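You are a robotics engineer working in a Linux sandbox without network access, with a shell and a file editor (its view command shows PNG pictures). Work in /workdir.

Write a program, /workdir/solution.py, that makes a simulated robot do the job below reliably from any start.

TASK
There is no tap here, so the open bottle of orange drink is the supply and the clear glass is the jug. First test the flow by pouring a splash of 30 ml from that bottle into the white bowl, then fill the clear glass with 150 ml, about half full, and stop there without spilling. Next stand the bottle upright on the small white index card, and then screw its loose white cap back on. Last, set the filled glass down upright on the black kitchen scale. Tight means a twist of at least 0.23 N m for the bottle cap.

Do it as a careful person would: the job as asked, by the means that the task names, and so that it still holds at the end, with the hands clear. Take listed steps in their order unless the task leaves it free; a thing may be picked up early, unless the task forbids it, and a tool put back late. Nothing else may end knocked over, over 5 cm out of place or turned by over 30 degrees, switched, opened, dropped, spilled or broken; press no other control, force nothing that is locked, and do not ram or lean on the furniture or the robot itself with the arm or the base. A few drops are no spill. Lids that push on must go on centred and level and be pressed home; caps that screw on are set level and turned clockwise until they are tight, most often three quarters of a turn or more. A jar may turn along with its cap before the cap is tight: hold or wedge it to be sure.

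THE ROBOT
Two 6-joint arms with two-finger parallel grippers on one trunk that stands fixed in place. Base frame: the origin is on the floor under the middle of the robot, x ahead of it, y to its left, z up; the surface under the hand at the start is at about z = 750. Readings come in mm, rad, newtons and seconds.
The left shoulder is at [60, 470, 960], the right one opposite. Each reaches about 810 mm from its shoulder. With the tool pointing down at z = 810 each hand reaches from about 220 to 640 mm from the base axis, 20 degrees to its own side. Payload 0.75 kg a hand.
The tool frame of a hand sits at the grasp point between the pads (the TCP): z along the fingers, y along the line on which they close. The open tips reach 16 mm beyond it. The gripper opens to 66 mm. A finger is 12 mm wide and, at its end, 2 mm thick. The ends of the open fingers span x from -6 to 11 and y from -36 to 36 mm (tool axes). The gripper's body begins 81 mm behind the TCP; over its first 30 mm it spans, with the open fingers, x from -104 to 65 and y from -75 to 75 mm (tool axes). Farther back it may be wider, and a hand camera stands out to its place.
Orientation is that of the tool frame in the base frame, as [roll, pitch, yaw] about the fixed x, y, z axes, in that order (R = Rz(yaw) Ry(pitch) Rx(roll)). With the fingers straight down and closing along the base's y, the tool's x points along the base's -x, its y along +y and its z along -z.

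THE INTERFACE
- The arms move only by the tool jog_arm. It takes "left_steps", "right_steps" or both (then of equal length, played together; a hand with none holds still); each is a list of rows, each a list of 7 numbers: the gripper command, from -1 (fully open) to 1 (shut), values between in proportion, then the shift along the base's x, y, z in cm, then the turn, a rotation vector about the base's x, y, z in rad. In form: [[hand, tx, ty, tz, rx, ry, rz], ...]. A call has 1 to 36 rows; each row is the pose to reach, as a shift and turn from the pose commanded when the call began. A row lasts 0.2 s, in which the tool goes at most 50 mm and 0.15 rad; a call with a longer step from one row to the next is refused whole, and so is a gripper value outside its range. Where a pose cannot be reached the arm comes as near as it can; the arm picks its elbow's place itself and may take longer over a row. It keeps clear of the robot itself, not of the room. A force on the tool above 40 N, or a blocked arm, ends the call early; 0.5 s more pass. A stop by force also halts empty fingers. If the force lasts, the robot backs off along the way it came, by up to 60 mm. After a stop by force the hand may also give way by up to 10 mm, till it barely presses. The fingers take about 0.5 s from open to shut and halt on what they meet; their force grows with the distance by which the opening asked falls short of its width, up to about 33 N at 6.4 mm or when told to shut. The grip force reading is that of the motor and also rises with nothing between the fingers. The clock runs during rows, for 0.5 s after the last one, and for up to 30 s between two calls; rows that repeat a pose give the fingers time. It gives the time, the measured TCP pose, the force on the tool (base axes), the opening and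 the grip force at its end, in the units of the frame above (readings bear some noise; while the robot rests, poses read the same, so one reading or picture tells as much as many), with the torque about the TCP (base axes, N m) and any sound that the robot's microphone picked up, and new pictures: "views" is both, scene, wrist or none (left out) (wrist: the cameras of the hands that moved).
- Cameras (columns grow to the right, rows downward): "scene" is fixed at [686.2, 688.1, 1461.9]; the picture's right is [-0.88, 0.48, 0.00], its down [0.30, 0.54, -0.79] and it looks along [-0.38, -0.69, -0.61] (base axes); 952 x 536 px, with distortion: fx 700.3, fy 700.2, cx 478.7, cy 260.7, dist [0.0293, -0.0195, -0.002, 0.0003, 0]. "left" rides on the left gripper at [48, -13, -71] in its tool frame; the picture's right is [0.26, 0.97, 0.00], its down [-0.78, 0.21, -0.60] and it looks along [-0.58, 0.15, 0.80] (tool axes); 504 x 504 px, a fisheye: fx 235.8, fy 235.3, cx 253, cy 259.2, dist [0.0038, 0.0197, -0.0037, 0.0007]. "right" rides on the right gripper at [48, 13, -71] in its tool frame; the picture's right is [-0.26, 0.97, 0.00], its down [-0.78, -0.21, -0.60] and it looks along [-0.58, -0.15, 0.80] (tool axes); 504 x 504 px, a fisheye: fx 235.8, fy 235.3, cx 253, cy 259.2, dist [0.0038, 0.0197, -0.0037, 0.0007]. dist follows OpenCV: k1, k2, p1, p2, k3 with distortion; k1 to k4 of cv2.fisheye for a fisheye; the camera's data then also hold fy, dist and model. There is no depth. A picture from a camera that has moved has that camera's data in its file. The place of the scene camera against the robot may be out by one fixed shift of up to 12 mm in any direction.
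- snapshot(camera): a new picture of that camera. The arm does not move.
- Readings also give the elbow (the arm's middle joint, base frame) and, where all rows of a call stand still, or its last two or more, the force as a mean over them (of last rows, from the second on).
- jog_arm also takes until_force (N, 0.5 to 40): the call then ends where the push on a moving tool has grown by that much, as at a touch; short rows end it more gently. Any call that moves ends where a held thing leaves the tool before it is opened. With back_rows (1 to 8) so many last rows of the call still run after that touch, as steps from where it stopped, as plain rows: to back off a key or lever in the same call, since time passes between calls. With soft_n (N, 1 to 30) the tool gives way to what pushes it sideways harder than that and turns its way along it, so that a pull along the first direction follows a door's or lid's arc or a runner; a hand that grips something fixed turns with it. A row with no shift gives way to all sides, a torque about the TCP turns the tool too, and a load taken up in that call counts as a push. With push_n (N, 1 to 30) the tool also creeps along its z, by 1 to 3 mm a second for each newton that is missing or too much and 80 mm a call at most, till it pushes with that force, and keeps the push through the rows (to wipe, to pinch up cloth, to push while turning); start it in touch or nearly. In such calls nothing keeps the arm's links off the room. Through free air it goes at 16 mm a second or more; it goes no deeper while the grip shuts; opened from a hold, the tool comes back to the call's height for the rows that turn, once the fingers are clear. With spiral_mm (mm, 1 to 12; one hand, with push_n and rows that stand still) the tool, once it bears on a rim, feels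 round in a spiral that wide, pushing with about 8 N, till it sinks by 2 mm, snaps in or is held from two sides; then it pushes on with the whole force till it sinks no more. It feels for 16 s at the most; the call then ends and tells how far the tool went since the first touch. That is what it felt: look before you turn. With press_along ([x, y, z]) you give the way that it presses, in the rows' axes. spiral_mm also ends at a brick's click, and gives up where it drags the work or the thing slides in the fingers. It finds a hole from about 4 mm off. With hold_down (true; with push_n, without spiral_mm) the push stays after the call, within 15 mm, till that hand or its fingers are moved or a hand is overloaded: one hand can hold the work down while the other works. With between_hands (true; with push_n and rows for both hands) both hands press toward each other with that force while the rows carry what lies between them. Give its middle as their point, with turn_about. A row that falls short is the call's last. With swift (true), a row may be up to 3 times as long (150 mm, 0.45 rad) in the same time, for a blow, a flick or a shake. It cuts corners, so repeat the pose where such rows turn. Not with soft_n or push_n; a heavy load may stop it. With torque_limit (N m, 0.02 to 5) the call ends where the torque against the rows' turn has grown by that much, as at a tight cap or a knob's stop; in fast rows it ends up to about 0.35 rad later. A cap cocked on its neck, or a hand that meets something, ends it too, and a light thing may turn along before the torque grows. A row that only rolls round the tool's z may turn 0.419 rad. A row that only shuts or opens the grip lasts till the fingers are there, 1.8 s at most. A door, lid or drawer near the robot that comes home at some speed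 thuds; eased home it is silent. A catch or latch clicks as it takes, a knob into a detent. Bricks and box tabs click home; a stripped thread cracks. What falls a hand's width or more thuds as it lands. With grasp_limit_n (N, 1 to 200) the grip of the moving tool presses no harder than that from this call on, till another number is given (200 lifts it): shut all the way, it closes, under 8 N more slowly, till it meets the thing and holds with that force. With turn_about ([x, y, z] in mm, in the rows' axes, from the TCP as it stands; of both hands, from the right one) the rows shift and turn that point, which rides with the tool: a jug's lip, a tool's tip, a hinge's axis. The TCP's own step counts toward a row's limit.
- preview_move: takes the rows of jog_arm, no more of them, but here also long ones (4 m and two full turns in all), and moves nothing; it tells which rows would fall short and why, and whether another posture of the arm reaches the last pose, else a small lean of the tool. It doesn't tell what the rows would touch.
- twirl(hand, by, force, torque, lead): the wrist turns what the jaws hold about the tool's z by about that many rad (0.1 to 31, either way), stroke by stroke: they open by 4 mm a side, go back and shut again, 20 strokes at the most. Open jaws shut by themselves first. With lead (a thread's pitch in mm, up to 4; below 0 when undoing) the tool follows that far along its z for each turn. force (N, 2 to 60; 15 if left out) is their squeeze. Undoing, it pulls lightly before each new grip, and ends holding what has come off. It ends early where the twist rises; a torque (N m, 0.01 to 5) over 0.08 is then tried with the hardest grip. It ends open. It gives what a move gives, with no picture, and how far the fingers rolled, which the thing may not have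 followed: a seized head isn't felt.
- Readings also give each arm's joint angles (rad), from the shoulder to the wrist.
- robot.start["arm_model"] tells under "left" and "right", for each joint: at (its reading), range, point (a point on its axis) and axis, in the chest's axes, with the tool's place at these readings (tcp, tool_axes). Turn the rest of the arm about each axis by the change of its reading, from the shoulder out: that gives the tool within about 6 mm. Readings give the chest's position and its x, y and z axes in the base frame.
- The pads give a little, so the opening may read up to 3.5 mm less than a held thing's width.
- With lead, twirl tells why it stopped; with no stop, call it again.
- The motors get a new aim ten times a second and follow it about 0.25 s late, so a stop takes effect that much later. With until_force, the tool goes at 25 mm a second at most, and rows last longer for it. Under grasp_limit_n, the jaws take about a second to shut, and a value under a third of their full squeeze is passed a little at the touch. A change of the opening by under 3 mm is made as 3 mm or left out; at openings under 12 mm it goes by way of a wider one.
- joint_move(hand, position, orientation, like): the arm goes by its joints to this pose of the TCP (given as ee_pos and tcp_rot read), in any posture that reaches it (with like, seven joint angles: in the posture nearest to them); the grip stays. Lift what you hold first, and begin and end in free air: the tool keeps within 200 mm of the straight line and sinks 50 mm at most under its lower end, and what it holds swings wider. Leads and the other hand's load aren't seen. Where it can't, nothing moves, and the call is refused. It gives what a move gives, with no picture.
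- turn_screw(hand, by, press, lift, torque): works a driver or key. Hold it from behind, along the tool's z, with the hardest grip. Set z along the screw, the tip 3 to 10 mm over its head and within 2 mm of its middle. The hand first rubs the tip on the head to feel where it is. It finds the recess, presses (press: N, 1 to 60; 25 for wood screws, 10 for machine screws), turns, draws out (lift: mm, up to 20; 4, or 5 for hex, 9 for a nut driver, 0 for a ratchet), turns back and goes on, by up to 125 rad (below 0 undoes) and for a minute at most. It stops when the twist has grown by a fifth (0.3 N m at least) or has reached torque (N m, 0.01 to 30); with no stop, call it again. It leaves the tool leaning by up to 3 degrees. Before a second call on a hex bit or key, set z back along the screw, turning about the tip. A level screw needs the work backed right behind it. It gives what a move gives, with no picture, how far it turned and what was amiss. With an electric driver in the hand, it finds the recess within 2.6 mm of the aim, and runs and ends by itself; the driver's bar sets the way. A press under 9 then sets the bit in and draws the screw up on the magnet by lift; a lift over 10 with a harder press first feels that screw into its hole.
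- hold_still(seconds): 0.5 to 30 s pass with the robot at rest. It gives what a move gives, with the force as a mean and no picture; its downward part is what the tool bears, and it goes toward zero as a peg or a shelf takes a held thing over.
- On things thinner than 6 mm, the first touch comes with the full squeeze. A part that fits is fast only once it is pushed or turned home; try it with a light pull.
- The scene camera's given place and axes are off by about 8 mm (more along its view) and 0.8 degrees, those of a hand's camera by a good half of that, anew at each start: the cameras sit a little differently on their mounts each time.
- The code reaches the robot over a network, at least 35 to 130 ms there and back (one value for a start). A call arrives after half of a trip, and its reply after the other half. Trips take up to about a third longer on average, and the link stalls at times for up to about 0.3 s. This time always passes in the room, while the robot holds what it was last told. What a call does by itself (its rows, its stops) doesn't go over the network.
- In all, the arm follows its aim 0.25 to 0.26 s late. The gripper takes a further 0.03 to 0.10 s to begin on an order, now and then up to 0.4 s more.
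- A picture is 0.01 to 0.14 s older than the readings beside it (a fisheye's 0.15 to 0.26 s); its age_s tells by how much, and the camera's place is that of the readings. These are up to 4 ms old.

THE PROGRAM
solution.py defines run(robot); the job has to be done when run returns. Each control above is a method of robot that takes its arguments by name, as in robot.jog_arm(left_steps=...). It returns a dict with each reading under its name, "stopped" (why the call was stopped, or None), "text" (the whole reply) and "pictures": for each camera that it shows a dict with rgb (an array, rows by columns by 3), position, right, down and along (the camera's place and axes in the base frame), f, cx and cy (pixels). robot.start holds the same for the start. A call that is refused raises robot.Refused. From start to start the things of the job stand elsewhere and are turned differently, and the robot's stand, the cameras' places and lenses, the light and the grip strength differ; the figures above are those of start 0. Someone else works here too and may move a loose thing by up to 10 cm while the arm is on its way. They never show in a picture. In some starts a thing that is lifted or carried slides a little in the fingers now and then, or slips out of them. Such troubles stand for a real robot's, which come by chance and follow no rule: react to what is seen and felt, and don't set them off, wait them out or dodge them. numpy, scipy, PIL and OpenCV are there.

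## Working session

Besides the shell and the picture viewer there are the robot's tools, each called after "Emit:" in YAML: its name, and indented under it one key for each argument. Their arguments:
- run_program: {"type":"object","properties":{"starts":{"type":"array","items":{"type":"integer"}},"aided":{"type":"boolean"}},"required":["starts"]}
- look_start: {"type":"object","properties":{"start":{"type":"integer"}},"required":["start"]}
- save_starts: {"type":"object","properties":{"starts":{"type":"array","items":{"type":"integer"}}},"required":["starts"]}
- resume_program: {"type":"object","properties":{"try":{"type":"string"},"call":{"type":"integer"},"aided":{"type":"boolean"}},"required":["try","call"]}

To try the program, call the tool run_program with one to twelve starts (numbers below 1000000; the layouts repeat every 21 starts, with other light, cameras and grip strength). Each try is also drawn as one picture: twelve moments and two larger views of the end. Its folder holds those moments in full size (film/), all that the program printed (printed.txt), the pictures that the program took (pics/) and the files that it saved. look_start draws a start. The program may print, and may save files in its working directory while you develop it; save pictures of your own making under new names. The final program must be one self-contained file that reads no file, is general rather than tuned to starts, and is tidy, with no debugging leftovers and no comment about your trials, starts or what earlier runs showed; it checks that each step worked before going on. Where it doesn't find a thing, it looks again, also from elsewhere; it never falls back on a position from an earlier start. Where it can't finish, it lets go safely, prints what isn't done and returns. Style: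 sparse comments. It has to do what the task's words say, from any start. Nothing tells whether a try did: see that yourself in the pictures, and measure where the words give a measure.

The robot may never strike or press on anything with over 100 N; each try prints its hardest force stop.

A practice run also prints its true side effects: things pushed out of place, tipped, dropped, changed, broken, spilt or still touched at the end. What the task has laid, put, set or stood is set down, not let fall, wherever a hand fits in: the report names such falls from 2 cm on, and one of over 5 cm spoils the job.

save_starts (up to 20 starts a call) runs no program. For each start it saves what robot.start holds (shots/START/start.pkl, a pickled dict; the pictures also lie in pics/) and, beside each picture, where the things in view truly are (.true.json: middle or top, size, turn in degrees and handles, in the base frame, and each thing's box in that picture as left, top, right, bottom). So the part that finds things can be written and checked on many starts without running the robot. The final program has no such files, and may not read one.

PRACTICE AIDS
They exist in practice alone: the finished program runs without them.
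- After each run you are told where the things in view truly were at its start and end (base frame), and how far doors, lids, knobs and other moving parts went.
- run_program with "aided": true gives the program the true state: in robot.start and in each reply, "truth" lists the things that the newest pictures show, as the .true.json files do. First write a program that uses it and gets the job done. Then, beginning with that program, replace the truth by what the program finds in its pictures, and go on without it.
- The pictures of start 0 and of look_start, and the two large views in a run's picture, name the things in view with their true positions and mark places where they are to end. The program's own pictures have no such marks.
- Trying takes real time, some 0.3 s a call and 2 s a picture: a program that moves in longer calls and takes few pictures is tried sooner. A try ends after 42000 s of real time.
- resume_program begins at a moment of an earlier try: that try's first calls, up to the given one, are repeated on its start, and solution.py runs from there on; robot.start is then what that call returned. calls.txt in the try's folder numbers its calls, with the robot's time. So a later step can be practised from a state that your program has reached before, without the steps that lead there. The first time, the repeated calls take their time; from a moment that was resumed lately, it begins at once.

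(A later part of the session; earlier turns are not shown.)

```bash
cd /workdir; cat src/d_job.py
```

```text
class Job:
    # Hand, its place, its yaw and pitch, and the spot on the table that it then overlooks.
    VIEWS = [('left', (400, 280, 1090), (-1.2, 1.5), (430, 230)), ('right', (360, -160, 1090), (0.8, 1.2), (440, -80)),
             ('left', (420, 170, 1090), (-1.2, 1.2), (430, 80)), ('right', (420, -240, 1090), (1.2, 1.3), (450, -170)),
             ('left', (310, 200, 1070), (-1.2, 1.35), (370, 110)), ('left', (480, 400, 1090), (-0.6, 1.5), (430, 380))]
    SURE = {'bottle': 0.72, 'bowl': 0.75, 'glass': 0.75, 'cap': 0.85, 'card': 0.8, 'scale': 0.7}
    BODIES = {'bottle': [(36, 150), (20, 204)], 'glass': [(40, 92)], 'bowl': [(75, 68)]}
    BOTTLE_RINGS = (22, 0), (36, -44), (36, -187)
    CARRY = TABLE + 310
    TWIST = 0.4

    def __init__(self, robot):
        self.bot = Bot(robot)
        self.left, self.right = self.bot.left, self.bot.right
        self.eyes = {arm: Eye(arm) for arm in (self.left, self.right)}
        self.place, self.yaw = {}, {}
        self.hold = None
        self.bottle_weight = 2.8
        self.to_left = np.zeros(3)

    def note(self, shape, seen):
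        self.place[shape.name], self.yaw[shape.name] = seen.level, seen.yaw

    def survey(self, shapes, arms):
        """Look over the table from one place after another, until these things are found."""
        best, used = {}, set()
        known = self.place.get(shapes[0].name)
        for name, p, angles, spot in sorted(self.VIEWS, key=lambda view: 0 if known is None else span(view[3], known)):
            arm = getattr(self.bot, name)
            wanted = [shape for shape in shapes if best.get(shape.name, 0) < self.SURE[shape.name]]
            if wanted and arm in arms:
                arm.travel(arm.inverse(np.array(p, float), tool(*angles)))
                used.add(arm)
                view = self.eyes[arm].look()
                for shape in wanted:
                    seen = view.find(shape, spot, 260)
                    if seen and seen.score > best.get(shape.name, self.SURE[shape.name] - 0.15):
                        best[shape.name] = seen.score
                        self.note(shape, seen)
        for arm in used - {arms[0]}:
            arm.park()
        for shape in shapes:
            if shape.name not in best:
                raise Trouble(f'the {shape.name} was not found')

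    def sight(self, arm, shape, radius, view=None):
        """Look for a thing near its last known place."""
        seen = (view or self.eyes[arm].look()).find(shape, self.place[shape.name], radius)
        if not seen or seen.score < self.SURE[shape.name] - 0.2:
            return None
        self.note(shape, seen)
        return seen

    def approach(self, arm, shape, pose, stations):
        """Near a thing by way of stations (so far back, so far up), looking at each.

        pose(place) gives the hand's offset from the thing and its orientation. Gives the pose and the true vertical.
        """
        for _ in range(5):
            offset, R = pose(self.place[shape.name])
            up = UP
            for index, (back, rise) in enumerate(stations):
                expected = self.place[shape.name]
                p = expected + offset - R[:, 2] * back + UP * rise
                if index:
                    arm.line(p, tilt_to(up) @ R, within=2.5)
                else:
                    arm.travel(arm.inverse(p, R))
                    start = arm.p
                seen = self.sight(arm, shape, 30 if index else 130)
                if not seen or span(seen.level, expected) > (22 if index else 45):
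                    break
                up = seen.up + up * (index > 0)
                up /= np.linalg.norm(up)
            else:
                return seen.level + offset, tilt_to(up) @ R, up
            arm.line(start)
            if not seen:
                self.survey([shape], [arm])
        raise Trouble(f'the {shape.name} could not be approached')

    def room(self, arm, p, R, *others):
        """The gap between the hand and the nearest of these standing things."""
        return min(arm.room(p, R, self.place[name], radius, TABLE + top) for name in others for radius, top in self.BODIES[name])

    def gap(self, p, radius, *others):
        """The gap between a thing carried low and the nearest of these standing things, as far as it matters."""
        return min(30, *(span(p, self.place[name]) - radius - self.BODIES[name][0][0] for name in others))

    def side_on(self, arm, place, rise=1.5, depth=9.0, askew=0.5, pitch=0.06):
        """A level hand, camera on top, with the fingertips round the bottle's axis; best turned outward by askew."""
        def pose(turn):
            R = tool(arm.bearing(place) - arm.side * turn, pitch, np.pi)
            return UP * rise - depth * R[:, 2], R

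        def merit(turn):
            offset, R = pose(turn)
            gap = min(self.room(arm, place + offset - back * R[:, 2], R, 'glass', 'bowl') for back in (0, 25, 50))
            return min(gap, 25) - 10 * abs(turn - askew) - max(arm.reach(place + offset, R) - Arm.EASY_REACH, 0)

        return pose(max(np.arange(askew / 2, 1.2, 0.05), key=merit))

    def from_above(self, arm, p, others, steepest, reach, roll=0.0):
        """The steepest orientation that reaches this point, clear of the standing things."""
        def turned(angles):
            return tool(arm.bearing(p) - arm.side * angles[0], angles[1], roll)

        def merit(angles):
            R = turned(angles)
            if not (arm.can(p, R, reach) and arm.can(p - R[:, 2] * 110, R)):
                return -1e3
            gap = min(self.room(arm, p - R[:, 2] * back, R, *others) for back in (0, 55, 110))
            return min(gap, 30) + 12 * angles[1] - 5 * abs(angles[0])

        turns = np.arange(0.4 if roll else -1.5, 1.51, 0.15)
        angles = max(((turn, pitch) for turn in turns for pitch in np.arange(steepest, 0.5, -0.07)), key=merit)
        if merit(angles) == -1e3:
            raise Trouble(f'the {arm.name} hand cannot reach {np.round(p).tolist()}')
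        return turned(angles)

    def carry(self, arm, take, use):
        """Take a thing and do something with it, gripping anew if it slides in the fingers or slips out."""
        for _ in range(7):
            try:
                try:
                    take(arm)
                    return use()
                except Slid:
                    self.put_back()
            except Lost:
                arm.release()
                arm.line(arm.p + UP * 50)
        raise Trouble('the thing would not stay in the fingers')

    def set_down(self, p):
        """Lower what is held until it stands, which should be with the hand at about this place, and let go."""
        arm = self.hold.arm
        arm.held_width -= 5
        arm.line(p + UP * 14, step=14, within=3)
        if not arm.lower(p[2] - 35):
            raise Trouble('nothing took the weight of the held thing')
        arm.release(arm.opening + 10)
        if self.hold.shape is GLASS:
            arm.set_opening(30)
            arm.line(arm.p + UP * 50, step=12)
        else:
            arm.set_opening(66)
            arm.line(arm.p - arm.R[:, 2] * 70 + UP * 45)

    def put_back(self):
        hold = self.hold
        p, R = hold.origin
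        hold.arm.held_width -= 5
        hold.inspect()
        hold.arm.line(at(p, max(hold.arm.p[2], p[2] + 35)), hold.upright(R), step=20, within=6)
        self.set_down(p + UP * hold.slide)

    def take_bottle(self, arm):
        """Take the bottle by its neck and lift it off the table."""
        for _ in range(4):
            p, R, up = self.approach(arm, BOTTLE, lambda place: self.side_on(arm, place), [(100, 80), (45, 5), (0, 0)])
            if np.linalg.norm(p - arm.p) > 1.5:
                arm.line(p, R, within=2)
            if 33 < arm.set_opening(0) < 43:
                hold = self.hold = Hold(self.eyes[arm], BOTTLE, self.place['bottle'], up)
                if hold.seen and hold.point[0] > -7 and 1 < hold.point[2] < 11:
                    arm.held_width, arm.load = 34.8, self.bottle_weight
                    arm.pick_up(42)
                    return self.check_bottle()
            arm.release()
            arm.line(arm.p - arm.R[:, 2] * 60)
        raise Trouble('the bottle could not be gripped')

    def check_bottle(self):
        if self.hold.inspect() and (self.hold.point[0] < -9.5 or self.hold.point[2] > 15):
            raise Slid('the bottle has slid')

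    def hoist_bottle(self):
        self.hold.arm.hoist(self.CARRY, lambda p: self.gap(p, 36, 'glass', 'bowl'))
        self.check_bottle()

    def watch_glass(self, spout):
        """Put the right camera beside the glass, low and as near as the arm's reach and the left hand allow."""
        arm = self.right

        def pose(place):
            for away in range(90, 260, 10):
                for turn in (0.3, 0.45, 0.6):
                    yaw = arm.bearing(place) + turn
                    offset, R = -away * heading(yaw) - UP * 22, tool(yaw, 0.6)
                    if arm.can(place + offset, R, 535) and arm.room_to(place + offset, R, *spout.pose(1.5)) > 45:
                        return offset, R
            raise Trouble('the glass cannot be watched')

        p, R, up = self.approach(arm, GLASS, pose, [(10, 120), (0, 60)])
        arm.line(p, R, step=12)
        return up

    def return_bottle(self):
        self.put_back()
        if not self.sight(self.left, BOTTLE, 40):
            self.survey([BOTTLE], [self.left])

    def spot_on_card(self):
        """The card's middle, or so far along the card that the left hand can reach the bottle to hold it."""
        shifts = sorted(((along, across, 0) for along in range(-28, 29) for across in range(-4, 5)), key=np.linalg.norm)
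        spots = self.place['card'] + shifts @ rot_z(self.yaw['card']).T
        return min(spots, key=lambda spot: max(span(spot + self.to_left, self.left.shoulder), 797))

    def stand_bottle(self):
        arm, seen_by_left = self.right, self.place['bottle']

        def over_card(card):
            offset, R = self.side_on(arm, at(card, TABLE + 187))
            return offset + UP * 187, R

        def take(arm):
            self.approach(arm, CARD, over_card, [(70, 50)])
            self.take_bottle(arm)
            if span(seen_by_left, self.place['bottle']) < 40 and span(seen_by_left, self.place['card']) > 70:
                self.to_left = at(seen_by_left - self.place['bottle'], 0)

        for _ in range(3):
            self.carry(arm, take, self.onto_card)
            view = self.eyes[arm].look()
            if self.sight(arm, BOTTLE, 40, view) and self.on_card(view.hide(self.place['bottle'], UP, *self.BOTTLE_RINGS)):
                return
        raise Trouble('the bottle does not stand on the card')

    def on_card(self, view):
        """Whether the bottle stands on the card. It hides much of it, so a poor fit counts only where the card is expected."""
        card = self.place['card']
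        seen = view.polish(CARD, view.refine(CARD, card, self.yaw['card']), card, 30)
        if seen.score > 0.5:
            self.note(CARD, seen)
        else:
            self.sight(self.right, CARD, 130, view)
        along, across, _ = rot_z(-self.yaw['card']) @ (self.place['bottle'] - self.place['card'])
        return abs(along) < 40 and abs(across) < 17

    def onto_card(self):
        arm, hold, spot = self.right, self.hold, self.spot_on_card()
        way = [arm.p + (spot - arm.p) * u for u in np.linspace(0.3, 1, 8)]
        if arm.burden(arm.q) > 565 or min(self.gap(p, 36, 'glass') for p in way) < 12:
            self.hoist_bottle()
        R = hold.upright(self.side_on(arm, at(spot, TABLE + 187))[1])
        arm.line(at(spot - R @ hold.point, arm.p[2]), R, step=18)
        self.check_bottle()
        self.place['bottle'] = at(spot, spot[2] + 185)
        self.set_down(at(spot - R @ hold.point, hold.origin[0][2] + hold.slide))

    def cap_pitch(self):
        """The steepest pitch at which the right hand can turn the cap on the bottle."""
        arm, p = self.right, self.place['bottle'] + UP * 28
        for pitch in np.arange(np.pi / 2, 0.55, -0.05):
            R = tool(arm.bearing(p) + 0.75, pitch)
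            if arm.can(p, R, 535) and arm.can(p - R[:, 2] * 50, R, 550):
                return pitch
        raise Trouble('the right hand cannot reach the top of the bottle')

    def cap_grip(self, R):
        """From the middle of the cap's top to the hand, with the fingertips 3 mm short of the cap's lower edge."""
        return at(-R @ [5, 0, 10], -12 - (R @ [11, 0, 16])[2])

    def take_cap(self, arm):
        def pose(place):
            R = self.from_above(arm, place, ['bottle', 'glass'], self.cap_pitch(), 535)
            return self.cap_grip(R), R

        for _ in range(4):
            p, R, up = self.approach(arm, CAP, pose, [(110, 0), (25, 10)])
            arm.line(p + UP * 8, R, step=10, within=2)
            arm.line(p, R, step=4, within=2)
            if 36 < arm.set_opening(0) < 44:
                self.hold = Hold(self.eyes[arm], CAP, self.place['cap'], up)
                arm.held_width = arm.opening
                arm.line(arm.p + UP * 25, step=8)
                return arm.line(arm.p - arm.R[:, 2] * 60)
            arm.release()
            arm.line(arm.p - arm.R[:, 2] * 60)
        raise Trouble('the cap could not be gripped')

    def hold_bottle(self):
        """The left fingertips take the bottle's shoulder; the farther it stands, the lower, where it is wider.

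        Gives the place of the ring by the left arm's readings.
        """
        arm, seen_by_right = self.left, self.place['bottle']

        def pose(place):
            far = span(place, arm.shoulder)
            lower = np.clip(1.7 * (far - 806), 0, 25)
            return self.side_on(arm, place, -19 - lower, max(10, far - 789), 0.2, 0.06 + lower / 200)

        self.place['bottle'] = seen_by_right + self.to_left
        back = max(60.0, span(self.place['bottle'], arm.shoulder) - 750)
        _, _, up = self.approach(arm, BOTTLE, pose, [(back + 50, 100), (back, 35)])
        for _ in range(3):
            offset, R = pose(self.place['bottle'])
            p = self.place['bottle'] + offset
            if np.linalg.norm(p - arm.p) < 6:
                break
            (arm.stretch if arm.reach(p, R) > arm.EASY_REACH else arm.line)(p, tilt_to(up) @ R)
            self.sight(arm, BOTTLE, 20)
        if arm.set_opening(0) < 38:
            arm.release()
        ring, self.place['bottle'] = self.place['bottle'], seen_by_right
        return ring

    def stroke_yaws(self, pitch, ring):
        """The yaws from and to which the right hand can turn the cap beside the left hand."""
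        arm, p = self.right, self.place['bottle'] + UP * 28
        for least in (8, 3, -2):
            runs = [[]]
            for yaw in arm.bearing(p) + np.arange(-0.8, 1.1, 0.1):
                R = tool(yaw, pitch)
                if arm.can(p, R) and arm.room_to(ring + UP * 24 + self.cap_grip(R), R, self.left.p, self.left.R) > least:
                    runs[-1].append(yaw)
                else:
                    runs.append([])
            yaws = max(runs, key=len)
            if len(yaws) > 5:
                return yaws[-1], max(yaws[0], yaws[-1] - 1.4)
        raise Trouble('there is no room to turn the cap')

    def over_neck(self, R):
        """Bring the cap to just above the neck. Gives the height of the ring."""
        arm, hold = self.right, self.hold
        ring = self.place['bottle']
        for _ in range(5):
            arm.line(ring + UP * 40 - R @ hold.point, R, step=8, within=1.5)
            view = hold.view((21, 0), (21, -15))
            up = arm.R @ hold.axis
            seen = view.held(NECK, ring, up, 0.01)
            if seen.score > 0.4:
                ring = seen.place + (up - UP) * 40
                if span(ring, hold.place) < 1.2:
                    break
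        return ring[2]

    def seat_cap(self, ring):
        """Set the cap onto the neck, where its top is 23 mm above the ring; on the lip it would be 32."""
        arm, hold = self.right, self.hold
        pitch = np.arcsin(-hold.origin[1][2, 2])
        first, last = self.stroke_yaws(pitch, ring)
        R = hold.upright(tool(last, pitch))
        self.approach(arm, BOTTLE, lambda place: (-R @ [25, 0, 75], R), [(0, 0)])
        for _ in range(4):
            seated = self.over_neck(hold.upright(R)) + 25
            above = arm.p
            arm.lower(above[2] - 32, 3.0)
            if hold.place[2] > seated:
                arm.send([arm.aim] * 3, push_n=8, spiral_mm=4, press_along=[0, 0, -1])
                arm.aim, arm.aim_known = arm.q, False
            if hold.place[2] < seated:
                return first - last
            arm.line(above, step=6)
        raise Trouble('the cap did not go onto the neck')

    def tighten_cap(self, stroke):
        """Turn the cap stroke by stroke. The hand's error differs between the two ends of a stroke, so both are measured."""
        arm, end, final = self.right, self.hold.place, self.right.R
        initial = rot_z(stroke) @ final
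        top, shift, turned = end, None, 0.0
        for _ in range(int(10 / stroke) + 3):
            arm.release(58)
            arm.line(arm.p + UP * 18, step=10, within=6)
            arm.line(top + self.cap_grip(initial) + UP * 18, initial, within=3)
            seen = self.eyes[arm].look().held(CAP, top, initial @ self.hold.axis, 0.02)
            top = seen.place if seen.score > 0.5 else top
            shift = end - top if shift is None else shift
            arm.line(top + self.cap_grip(initial), initial, step=6, within=2)
            if not 36 < arm.set_opening(0) < 44:
                continue
            # After so many turns it is the bottle that goes round: press it onto the card as well.
            press, twist = (3.0, self.TWIST) if turned < 6 else (26.0, 0.7 * self.TWIST)
            start = arm.R
            path = arm.straight(top + at(shift, -0.5) + self.cap_grip(final), final, 25, 0.05, np.zeros(3))
            stopped = arm.follow(path[:1] * 2 + path, press=press, torque_limit=twist)
            gained = -rotvec(arm.R @ start.T)[2]
            turned += gained
            if stopped and 'torque' in stopped and gained < 0.3 and turned > 3:
                return turned
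        raise Trouble('the cap did not get tight')

    def cap_bottle(self):
        def screw_on():
            self.right.park()
            self.tighten_cap(self.seat_cap(self.hold_bottle()))

        self.carry(self.right, self.take_cap, screw_on)
        self.right.release()
        self.right.line(self.right.p + UP * 40, within=8)
        self.right.park()
        self.left.release()
        self.left.draw_in(min(520, self.left.reach(self.left.p, self.left.R) - 40))
        self.left.park()

    def on_rim(self, place):
        """A hand that pinches the glass's wall at one side."""
        R = self.from_above(self.left, place, ['bottle', 'bowl'], 1.4, 510, np.pi)
        side = np.sign((self.left.shoulder - place) @ R[:, 1])
        return R @ [-5, 38 * side, -6] + UP * 20 * R[2, 2], R

    def take_glass(self, arm):
        self.approach(arm, SCALE, lambda place: self.on_rim(place + UP * 92), [(90, 190)])
        arm.set_opening(30)
        for _ in range(4):
            p, R, up = self.approach(arm, GLASS, self.on_rim, [(90, 60), (0, 45)])
            arm.line(p + UP * 36, R, step=10, within=2.5)
            arm.line(p, R, step=8, within=2.5)
            if arm.set_opening(0) < 12:
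                self.hold = Hold(self.eyes[arm], GLASS, self.place['glass'], up)
                arm.held_width, arm.load = 0.0, 4.2
                arm.pick_up(35)
                if self.hold.inspect() and self.hold.slide < 9:
                    return
                self.put_back()
            else:
                arm.release(30)
                arm.line(arm.p + UP * 50, step=12)
        raise Trouble('the glass could not be gripped')

    def onto_scale(self):
        arm, hold = self.left, self.hold
        arm.hoist(hold.origin[0][2] + 60, lambda p: self.gap(p, 80, 'bowl', 'bottle'))
        for _ in range(3):
            scale, R = self.place['scale'], hold.origin[1]
            R = hold.upright(rot_z(arm.bearing(scale) - arm.bearing(hold.origin[0])) @ R)
            arm.line(at(scale - R @ hold.point, arm.p[2]), R, step=14, turn=0.05)
            seen = hold.view((41, 0), (37, -92)).find(SCALE, scale, 110)
            if not seen or seen.score < self.SURE['scale'] or span(seen.level, scale) < 20:
                break
            self.note(SCALE, seen)
        self.place['glass'] = hold.place
        self.set_down(at(arm.p, hold.origin[0][2] + 18 + hold.slide))

    def weigh_glass(self):
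        self.carry(self.left, self.take_glass, self.onto_scale)
        seen = self.sight(self.left, GLASS._replace(height=110), 40)
        if not seen or span(seen.level, self.place['scale']) > 45:
            raise Trouble('the glass does not stand on the scale')
```

```bash
cd /workdir; for s in 41 54; do echo ==== $s; tail -n 45 runs/020_start$s/log.txt | cut -c1-230; done
```

```text
==== 41
set_opening[58]  374.5 r [ 459.8 -228.6  957.6] F [3, 2, 7] Tz -0.03 g 57.6 bottle[458,-226,854]y-11t0 cap[458,-226,953]y107t0
  held tighten_cap cap 0.88 at [ 6.4 -1.8 25.4] axis [ -3.    0.2 -57.2]
set_opening[0]  383.4 r [ 458.  -227.9  966.6] F [7, 4, 14] Tz 0.06 g 39.6 bottle[457,-226,854]y-11t0 cap[457,-226,953]y107t0
stroke 1.39 Tv 0.07 390.9 r [ 460.6 -228.1  964.8] F [3, 3, 17] Tz -0.12 g 39.6 bottle[458,-226,854]y-11t1 cap[459,-225,952]y29t1 card[473,-246,751]y152t0
set_opening[58]  392.5 r [ 460.1 -227.9  958.9] F [3, 3, 7] Tz 0.03 g 57.6 bottle[458,-226,854]y-11t0 cap[458,-226,952]y29t0
  held tighten_cap cap 0.87 at [ 5.3  0.9 23.4] axis [ -3.6  -0.3 -57.2]
set_opening[0]  402.3 r [ 458.2 -228.2  964.2] F [4, 1, 7] Tz -0.04 g 39.6 bottle[457,-226,854]y-11t0 cap[457,-226,952]y29t0
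STOP 407.6 tighten_cap stopped in row 18 (right hand): the torque grew by the amount asked; the commanded pose is now the measured on
stroke 0.64 Tv -0.26 407.6 r [ 459.3 -228.7  963.3] F [-4, -2, -3] Tz 0.25 g 39.6 bottle[458,-226,854]y-13t0 cap[458,-226,952]y-8t0 card[473,-246,751]y152t0
set_opening[58]  410.1 r [ 459.2 -228.8  963.8] F [-8, -4, -3] Tz 0.04 g 57.6 bottle[458,-226,854]y-13t0 cap[458,-226,952]y-7t0
  held tighten_cap cap 0.9 at [ 6.4  0.4 21.9] axis [ -3.7  -0.8 -57.2]
set_opening[0]  417.7 r [ 458.9 -227.8  964. ] F [7, 4, 10] Tz -0.05 g 40.0 bottle[458,-226,854]y-12t0 cap[458,-226,952]y-7t0
STOP 419.9 tighten_cap stopped in row 5 (right hand): the torque grew by the amount asked; the commanded pose is now the measured one
stroke 0.01 Tv 0.12 419.9 r [ 457.9 -228.1  963.7] F [-12, -8, -7] Tz -0.14 g 40.0 bottle[458,-226,854]y-13t0 cap[457,-226,952]y-8t0 card[473,-246,751]y152t0
set_opening[66]  422.4 r [ 457.9 -228.1  963.7] F [-2, -1, -2] Tz -0.02 g 66.0 bottle[458,-226,854]y-13t0 cap[458,-226,952]y-7t0
set_opening[66]  429.9 l [ 468.8 -204.4  930. ] F [0, -1, 0] Tz -0.05 g 65.6 bottle[458,-226,854]y-13t0 cap[458,-226,952]y-7t0
stretch[]  451.8 l [ 436.3 -141.5  935.8] F [10, -16, -4] Tz -0.1 g 65.6 bottle[458,-226,854]y-13t0 cap[458,-226,952]y-7t0
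CAPPED bottle[458,-226,854]y-13t0 cap[458,-226,952]y-7t0 card[473,-246,751]y152t0
  find survey scale 0.81 [297.4  16.9 770.4] up [0.1 3.9] d 250.97
  find take_glass scale 0.75 [304.4   3.9 767.7] up [2.  0.6] d 14.78
set_opening[30]  476.2 l [ 308.7   67.1 1064.9] F [-1, 3, 2] Tz -0.0 g 29.6 glass[515,80,796]y1t0
  find take_glass glass 0.89 [507.6  86.1 841.9] up [-0.3  2.3] d 28.89
 line 1267, in g
    try: return f(self, *a, **k)
                ~^^^^^^^^^^^^^^^
  File "solution.py", line 1225, in weigh_glass
    self.carry(self.left, self.take_glass, self.onto_scale)
    ~~~~~~~~~~^^^^^^^^^^^^^^^^^^^^^^^^^^^^^^^^^^^^^^^^^^^^^
  File "solution.py", line 912, in carry
    take(arm)
    ~~~~^^^^^
  File "solution.py", line 1267, in g
    try: return f(self, *a, **k)
                ~^^^^^^^^^^^^^^^
  File "solution.py", line 1195, in take_glass
    p, R, up = self.approach(arm, GLASS, self.on_rim, [(90, 60), (0, 45)])
               ~~~~~~~~~~~~~^^^^^^^^^^^^^^^^^^^^^^^^^^^^^^^^^^^^^^^^^^^^^^
  File "solution.py", line 852, in approach
    arm.line(p, tilt_to(up) @ R, within=2.5)
    ~~~~~~~~^^^^^^^^^^^^^^^^^^^^^^^^^^^^^^^^
  File "solution.py", line 252, in line
    raise Trouble(f'the {self.name} arm did not arrive')
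<run_path>.Trouble: the left arm did not arrive

real minutes 10.48
==== 54
  ring z 942.38 cap z 961.95 true [-1.   0.  25.5]
lower[936, 3] True 321.5 r [ 441.4 -242.4  964.6] F [-6, -6, -1] Tz -0.03 g 40.3 bottle[442,-244,854]y-102t0 cap[442,-243,955]y-135t1
set_opening[58]  323.0 r [ 440.  -240.8  964.5] F [-4, -3, -1] Tz -0.06 g 58.1 bottle[442,-244,854]y-102t0 cap[441,-243,955]y-135t0
  held tighten_cap cap 0.93 at [ 5.9 -0.3 15.3] axis [ -1.8  -1.6 -57.2]
set_opening[0]  337.3 r [ 437.3 -244.6  966.8] F [13, 6, -1] Tz -0.02 g 40.0 bottle[440,-244,854]y-102t1 cap[439,-244,955]y-136t1
stroke 1.39 Tv 0.08 344.9 r [ 439.4 -241.7  965.6] F [-9, -6, 1] Tz -0.08 g 40.3 bottle[442,-244,854]y-102t1 cap[442,-243,954]y144t1 card[476,-255,751]y-44t0
set_opening[58]  346.5 r [ 440.4 -241.5  965.3] F [-8, -6, 0] Tz -0.0 g 58.1 bottle[442,-244,854]y-102t0 cap[442,-243,954]y144t0
  held tighten_cap cap 0.92 at [ 6.4  2.  23. ] axis [ -3.2  -1.5 -57.2]
set_opening[0]  358.2 r [ 439.1 -242.5  968.9] F [0, 0, -5] Tz 0.04 g 40.0 bottle[442,-244,854]y-102t0 cap[441,-244,954]y144t0
stroke 1.40 Tv 0.12 365.0 r [ 440.  -242.6  967.2] F [-4, -4, 7] Tz -0.12 g 40.0 bottle[442,-244,854]y-102t0 cap[442,-243,953]y63t0 card[476,-255,751]y-44t0
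set_opening[58]  366.6 r [ 439.9 -241.2  964.6] F [-3, -2, 4] Tz -0.0 g 58.1 bottle[442,-244,854]y-102t0 cap[442,-243,953]y63t0
  held tighten_cap cap 0.95 at [ 4.5 -0.9 24.6] axis [ -2.2  -1.8 -57.2]
set_opening[0]  377.4 r [ 438.9 -242.   965.3] F [17, 9, 1] Tz -0.06 g 40.0 bottle[441,-244,854]y-102t0 cap[441,-244,953]y63t0
stroke 1.39 Tv 0.11 385.4 r [ 441.7 -242.7  964.1] F [-13, -11, 0] Tz -0.1 g 40.0 bottle[442,-244,854]y-102t0 cap[442,-243,952]y-18t1 card[476,-255,751]y-44t0
set_opening[58]  386.9 r [ 440.9 -240.5  961.9] F [-3, -3, 3] Tz -0.03 g 58.1 bottle[442,-244,854]y-102t0 cap[442,-243,952]y-18t0
  held tighten_cap cap 0.93 at [ 5.3  0.8 23.3] axis [ -3.1  -1.6 -57.2]
set_opening[0]  396.8 r [ 438.6 -242.3  966.1] F [-5, -2, 1] Tz 0.0 g 39.6 bottle[441,-244,854]y-102t0 cap[441,-244,952]y-18t0
STOP 403.1 tighten_cap stopped in row 21 (right hand): the torque grew by the amount asked; the commanded pose is now the measured on
stroke 0.90 Tv 0.02 403.1 r [ 442.5 -247.8  966.2] F [-5, -4, -2] Tz -0.02 g 39.6 bottle[444,-249,854]y-126t0 cap[443,-249,952]y-69t1 card[476,-256,751]y-45t0
set_opening[58]  404.6 r [ 441.4 -246.6  965.6] F [5, 4, 2] Tz -0.01 g 57.7 bottle[444,-249,854]y-126t0 cap[444,-249,952]y-69t0
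  held tighten_cap cap 0.86 at [12.  -3.3 23.9] axis [ -4.1  -0.5 -57.1]
set_opening[0]  417.4 r [ 443.2 -245.3  967.9] F [-16, -4, 9] Tz -0.03 g 39.6 bottle[445,-249,854]y-126t0 cap[445,-249,952]y-70t0
STOP 420.1 tighten_cap stopped in row 9 (left hand): the held thing left the tool; the commanded pose is now the measured one
stroke 0.27 Tv -0.03 420.1 r [ 450.9 -255.8  966.9] F [-7, -3, -3] Tz 0.03 g 40.0 bottle[452,-254,855]y-141t3 cap[453,-259,953]y-84t3 card[476,-256,751]y-45t0
set_opening[58]  421.6 r [ 451.  -255.9  966.9] F [6, 2, 3] Tz -0.02 g 58.1 bottle[452,-254,855]y-139t2 cap[454,-258,953]y-82t2
  held tighten_cap cap 0.24 at [15.6 -3.9 15.8] axis [ -4.   -0.8 -57.2]
STOP 431.6 tighten_cap stopped in row 3 (right hand): the force on the tool passed its limit at 40 N (the readings are from after the
t, self.take_cap, screw_on)
    ~~~~~~~~~~^^^^^^^^^^^^^^^^^^^^^^^^^^^^^^^^^^^^^
  File "solution.py", line 913, in carry
    return use()
  File "solution.py", line 1175, in screw_on
    self.tighten_cap(self.seat_cap(self.hold_bottle()))
    ~~~~~~~~~~~~~~~~^^^^^^^^^^^^^^^^^^^^^^^^^^^^^^^^^^^
  File "solution.py", line 1267, in g
    try: return f(self, *a, **k)
                ~^^^^^^^^^^^^^^^
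  File "solution.py", line 1158, in tighten_cap
    arm.line(top + self.cap_grip(initial), initial, step=6, within=2)
    ~~~~~~~~^^^^^^^^^^^^^^^^^^^^^^^^^^^^^^^^^^^^^^^^^^^^^^^^^^^^^^^^^
  File "solution.py", line 247, in line
    raise Trouble(f'the {self.name} arm was stopped: {stopped}')
<run_path>.Trouble: the right arm was stopped: stopped in row 3 (right hand): the force on the tool passed its limit at 40 N (the readings are from after the stop); the commanded pose is now the measured one

real minutes 12.14
```

```bash
cd /workdir; for s in 43 49; do echo ==== $s; tail -n 32 runs/020_start$s/log.txt | cut -c1-230; done
```

```text
==== 43
set_opening[58]  403.0 r [ 475.7 -189.2  969. ] F [7, 6, 4] Tz -0.0 g 57.8 bottle[476,-194,855]y84t1 cap[476,-193,954]y102t1
  held tighten_cap cap 0.99 at [-0.4 -4.1 22.5] axis [ -5.8   1.2 -57. ]
set_opening[0]  416.0 r [ 475.7 -191.9  971.6] F [-2, -6, 19] Tz -0.15 g 39.8 bottle[475,-193,854]y83t0 cap[475,-192,954]y104t0
STOP 417.9 tighten_cap stopped in row 5 (right hand): the torque grew by the amount asked; the commanded pose is now the measured one
stroke 0.02 Tv -0.06 417.9 r [ 476.5 -191.   971.5] F [6, 4, 7] Tz 0.06 g 39.8 bottle[476,-192,854]y83t1 cap[476,-192,954]y103t0 card[480,-200,751]y-90t0
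set_opening[58]  419.5 r [ 478.6 -192.8  972.4] F [8, 2, 4] Tz 0.05 g 57.4 bottle[474,-194,854]y83t1 cap[473,-194,954]y103t1
  held tighten_cap cap 1.0 at [ 7.6  1.  25.8] axis [ -5.5   0.4 -57. ]
set_opening[0]  432.1 r [ 475.7 -189.1  972.2] F [4, -6, 23] Tz -0.14 g 39.8 bottle[475,-193,854]y83t0 cap[476,-192,954]y103t0
STOP 441.6 tighten_cap stopped in row 24 (right hand): the torque grew by the amount asked; the commanded pose is now the measured on
stroke 1.08 Tv -0.02 441.6 r [ 477.8 -186.4  970.6] F [8, 6, 7] Tz 0.02 g 40.0 bottle[476,-191,855]y83t1 cap[477,-190,954]y44t1 card[480,-199,751]y-90t0
set_opening[58]  443.1 r [ 478.1 -185.9  971.1] F [3, 3, 3] Tz 0.0 g 57.9 bottle[476,-192,855]y83t1 cap[477,-190,954]y45t1
  held tighten_cap cap 1.0 at [ 8.9  3.5 24.3] axis [ -6.    0.2 -57. ]
STOP 453.9 tighten_cap stopped in row 3 (right hand): the force on the tool passed its limit at 40 N (the readings are from after the
STOP 455.2 tighten_cap stopped in row 4 (right hand): the force on the tool passed its limit at 40 N (the readings are from after the
on)
    ~~~~~~~~~~^^^^^^^^^^^^^^^^^^^^^^^^^^^^^^^^^^^^^
  File "solution.py", line 913, in carry
    return use()
  File "solution.py", line 1175, in screw_on
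    self.tighten_cap(self.seat_cap(self.hold_bottle()))
    ~~~~~~~~~~~~~~~~^^^^^^^^^^^^^^^^^^^^^^^^^^^^^^^^^^^
  File "solution.py", line 1267, in g
    try: return f(self, *a, **k)
                ~^^^^^^^^^^^^^^^
  File "solution.py", line 1158, in tighten_cap
    arm.line(top + self.cap_grip(initial), initial, step=6, within=2)
    ~~~~~~~~^^^^^^^^^^^^^^^^^^^^^^^^^^^^^^^^^^^^^^^^^^^^^^^^^^^^^^^^^
  File "solution.py", line 247, in line
    raise Trouble(f'the {self.name} arm was stopped: {stopped}')
<run_path>.Trouble: the right arm was stopped: stopped in row 4 (right hand): the force on the tool passed its limit at 40 N (the readings are from after the stop) (hand on the other arm); the commanded pose is now the measured on

real minutes 12.27
==== 49
stretch[]  244.9 r [ 514.8 -200.8 1062.6] F [1, 4, 2] Tz -0.02 g 34.6 bottle[514,-220,956]y-27t4
hoist[1060]  244.9 r [ 514.8 -200.8 1062.6] F [1, 4, 2] Tz -0.02 g 34.6 bottle[514,-220,956]y-27t4
  held hoist_bottle bottle 0.75 at [-3.6 -0.6  9.3] axis [57.1  0.5 -4.5]
  held onto_card bottle 0.78 at [-3.3 -0.3  9. ] axis [57.1  0.2 -5.3]
lower[918] True 258.9 r [ 516.7 -114.9  956.2] F [4, 3, -2] Tz 0.04 g 34.6 bottle[529,-141,854]y19t0
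set_opening[45]  260.5 r [ 516.4 -114.9  957.6] F [-1, -2, 1] Tz 0.01 g 44.7 bottle[529,-141,854]y19t0
set_opening[66]  262.2 r [ 516.2 -113.8  958.2] F [2, 2, -1] Tz 0.07 g 65.7 bottle[529,-141,854]y19t0
  find stand_bottle bottle 0.81 [ 523.4 -108.9  951.7] up [-5.2  1.1] d 4.12
  on_card True [ -6.7   3.1 184. ] true [ -3.  -6. 103.]
STOOD bottle[529,-141,854]y19t0 card[532,-135,751]y3t0 spot [0. 0. 0.] miss [ -3.  -6. 103.] L 770.11 to_left [  4.5 -37.7   0. ]
  find take_cap cap 0.95 [419.2 -31.9 759.6] up [-2.2  2.5] d 38.67
^^^^
  File "solution.py", line 912, in carry
    take(arm)
    ~~~~^^^^^
  File "solution.py", line 1267, in g
    try: return f(self, *a, **k)
                ~^^^^^^^^^^^^^^^
  File "solution.py", line 1057, in take_cap
    p, R, up = self.approach(arm, CAP, pose, [(110, 0), (25, 10)])
               ~~~~~~~~~~~~~^^^^^^^^^^^^^^^^^^^^^^^^^^^^^^^^^^^^^^
  File "solution.py", line 852, in approach
    arm.line(p, tilt_to(up) @ R, within=2.5)
    ~~~~~~~~^^^^^^^^^^^^^^^^^^^^^^^^^^^^^^^^
  File "solution.py", line 244, in line
    stopped = self.follow(self.straight(p, R, step, turn, np.array(about, float)), **options)
                          ~~~~~~~~~~~~~^^^^^^^^^^^^^^^^^^^^^^^^^^^^^^^^^^^^^^^^^^
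  File "solution.py", line 237, in straight
    raise Trouble(f'the {self.name} hand cannot reach {np.round(p).tolist()}')
<run_path>.Trouble: the right hand cannot reach [408.0, -47.0, 796.0]

real minutes 6.22
```

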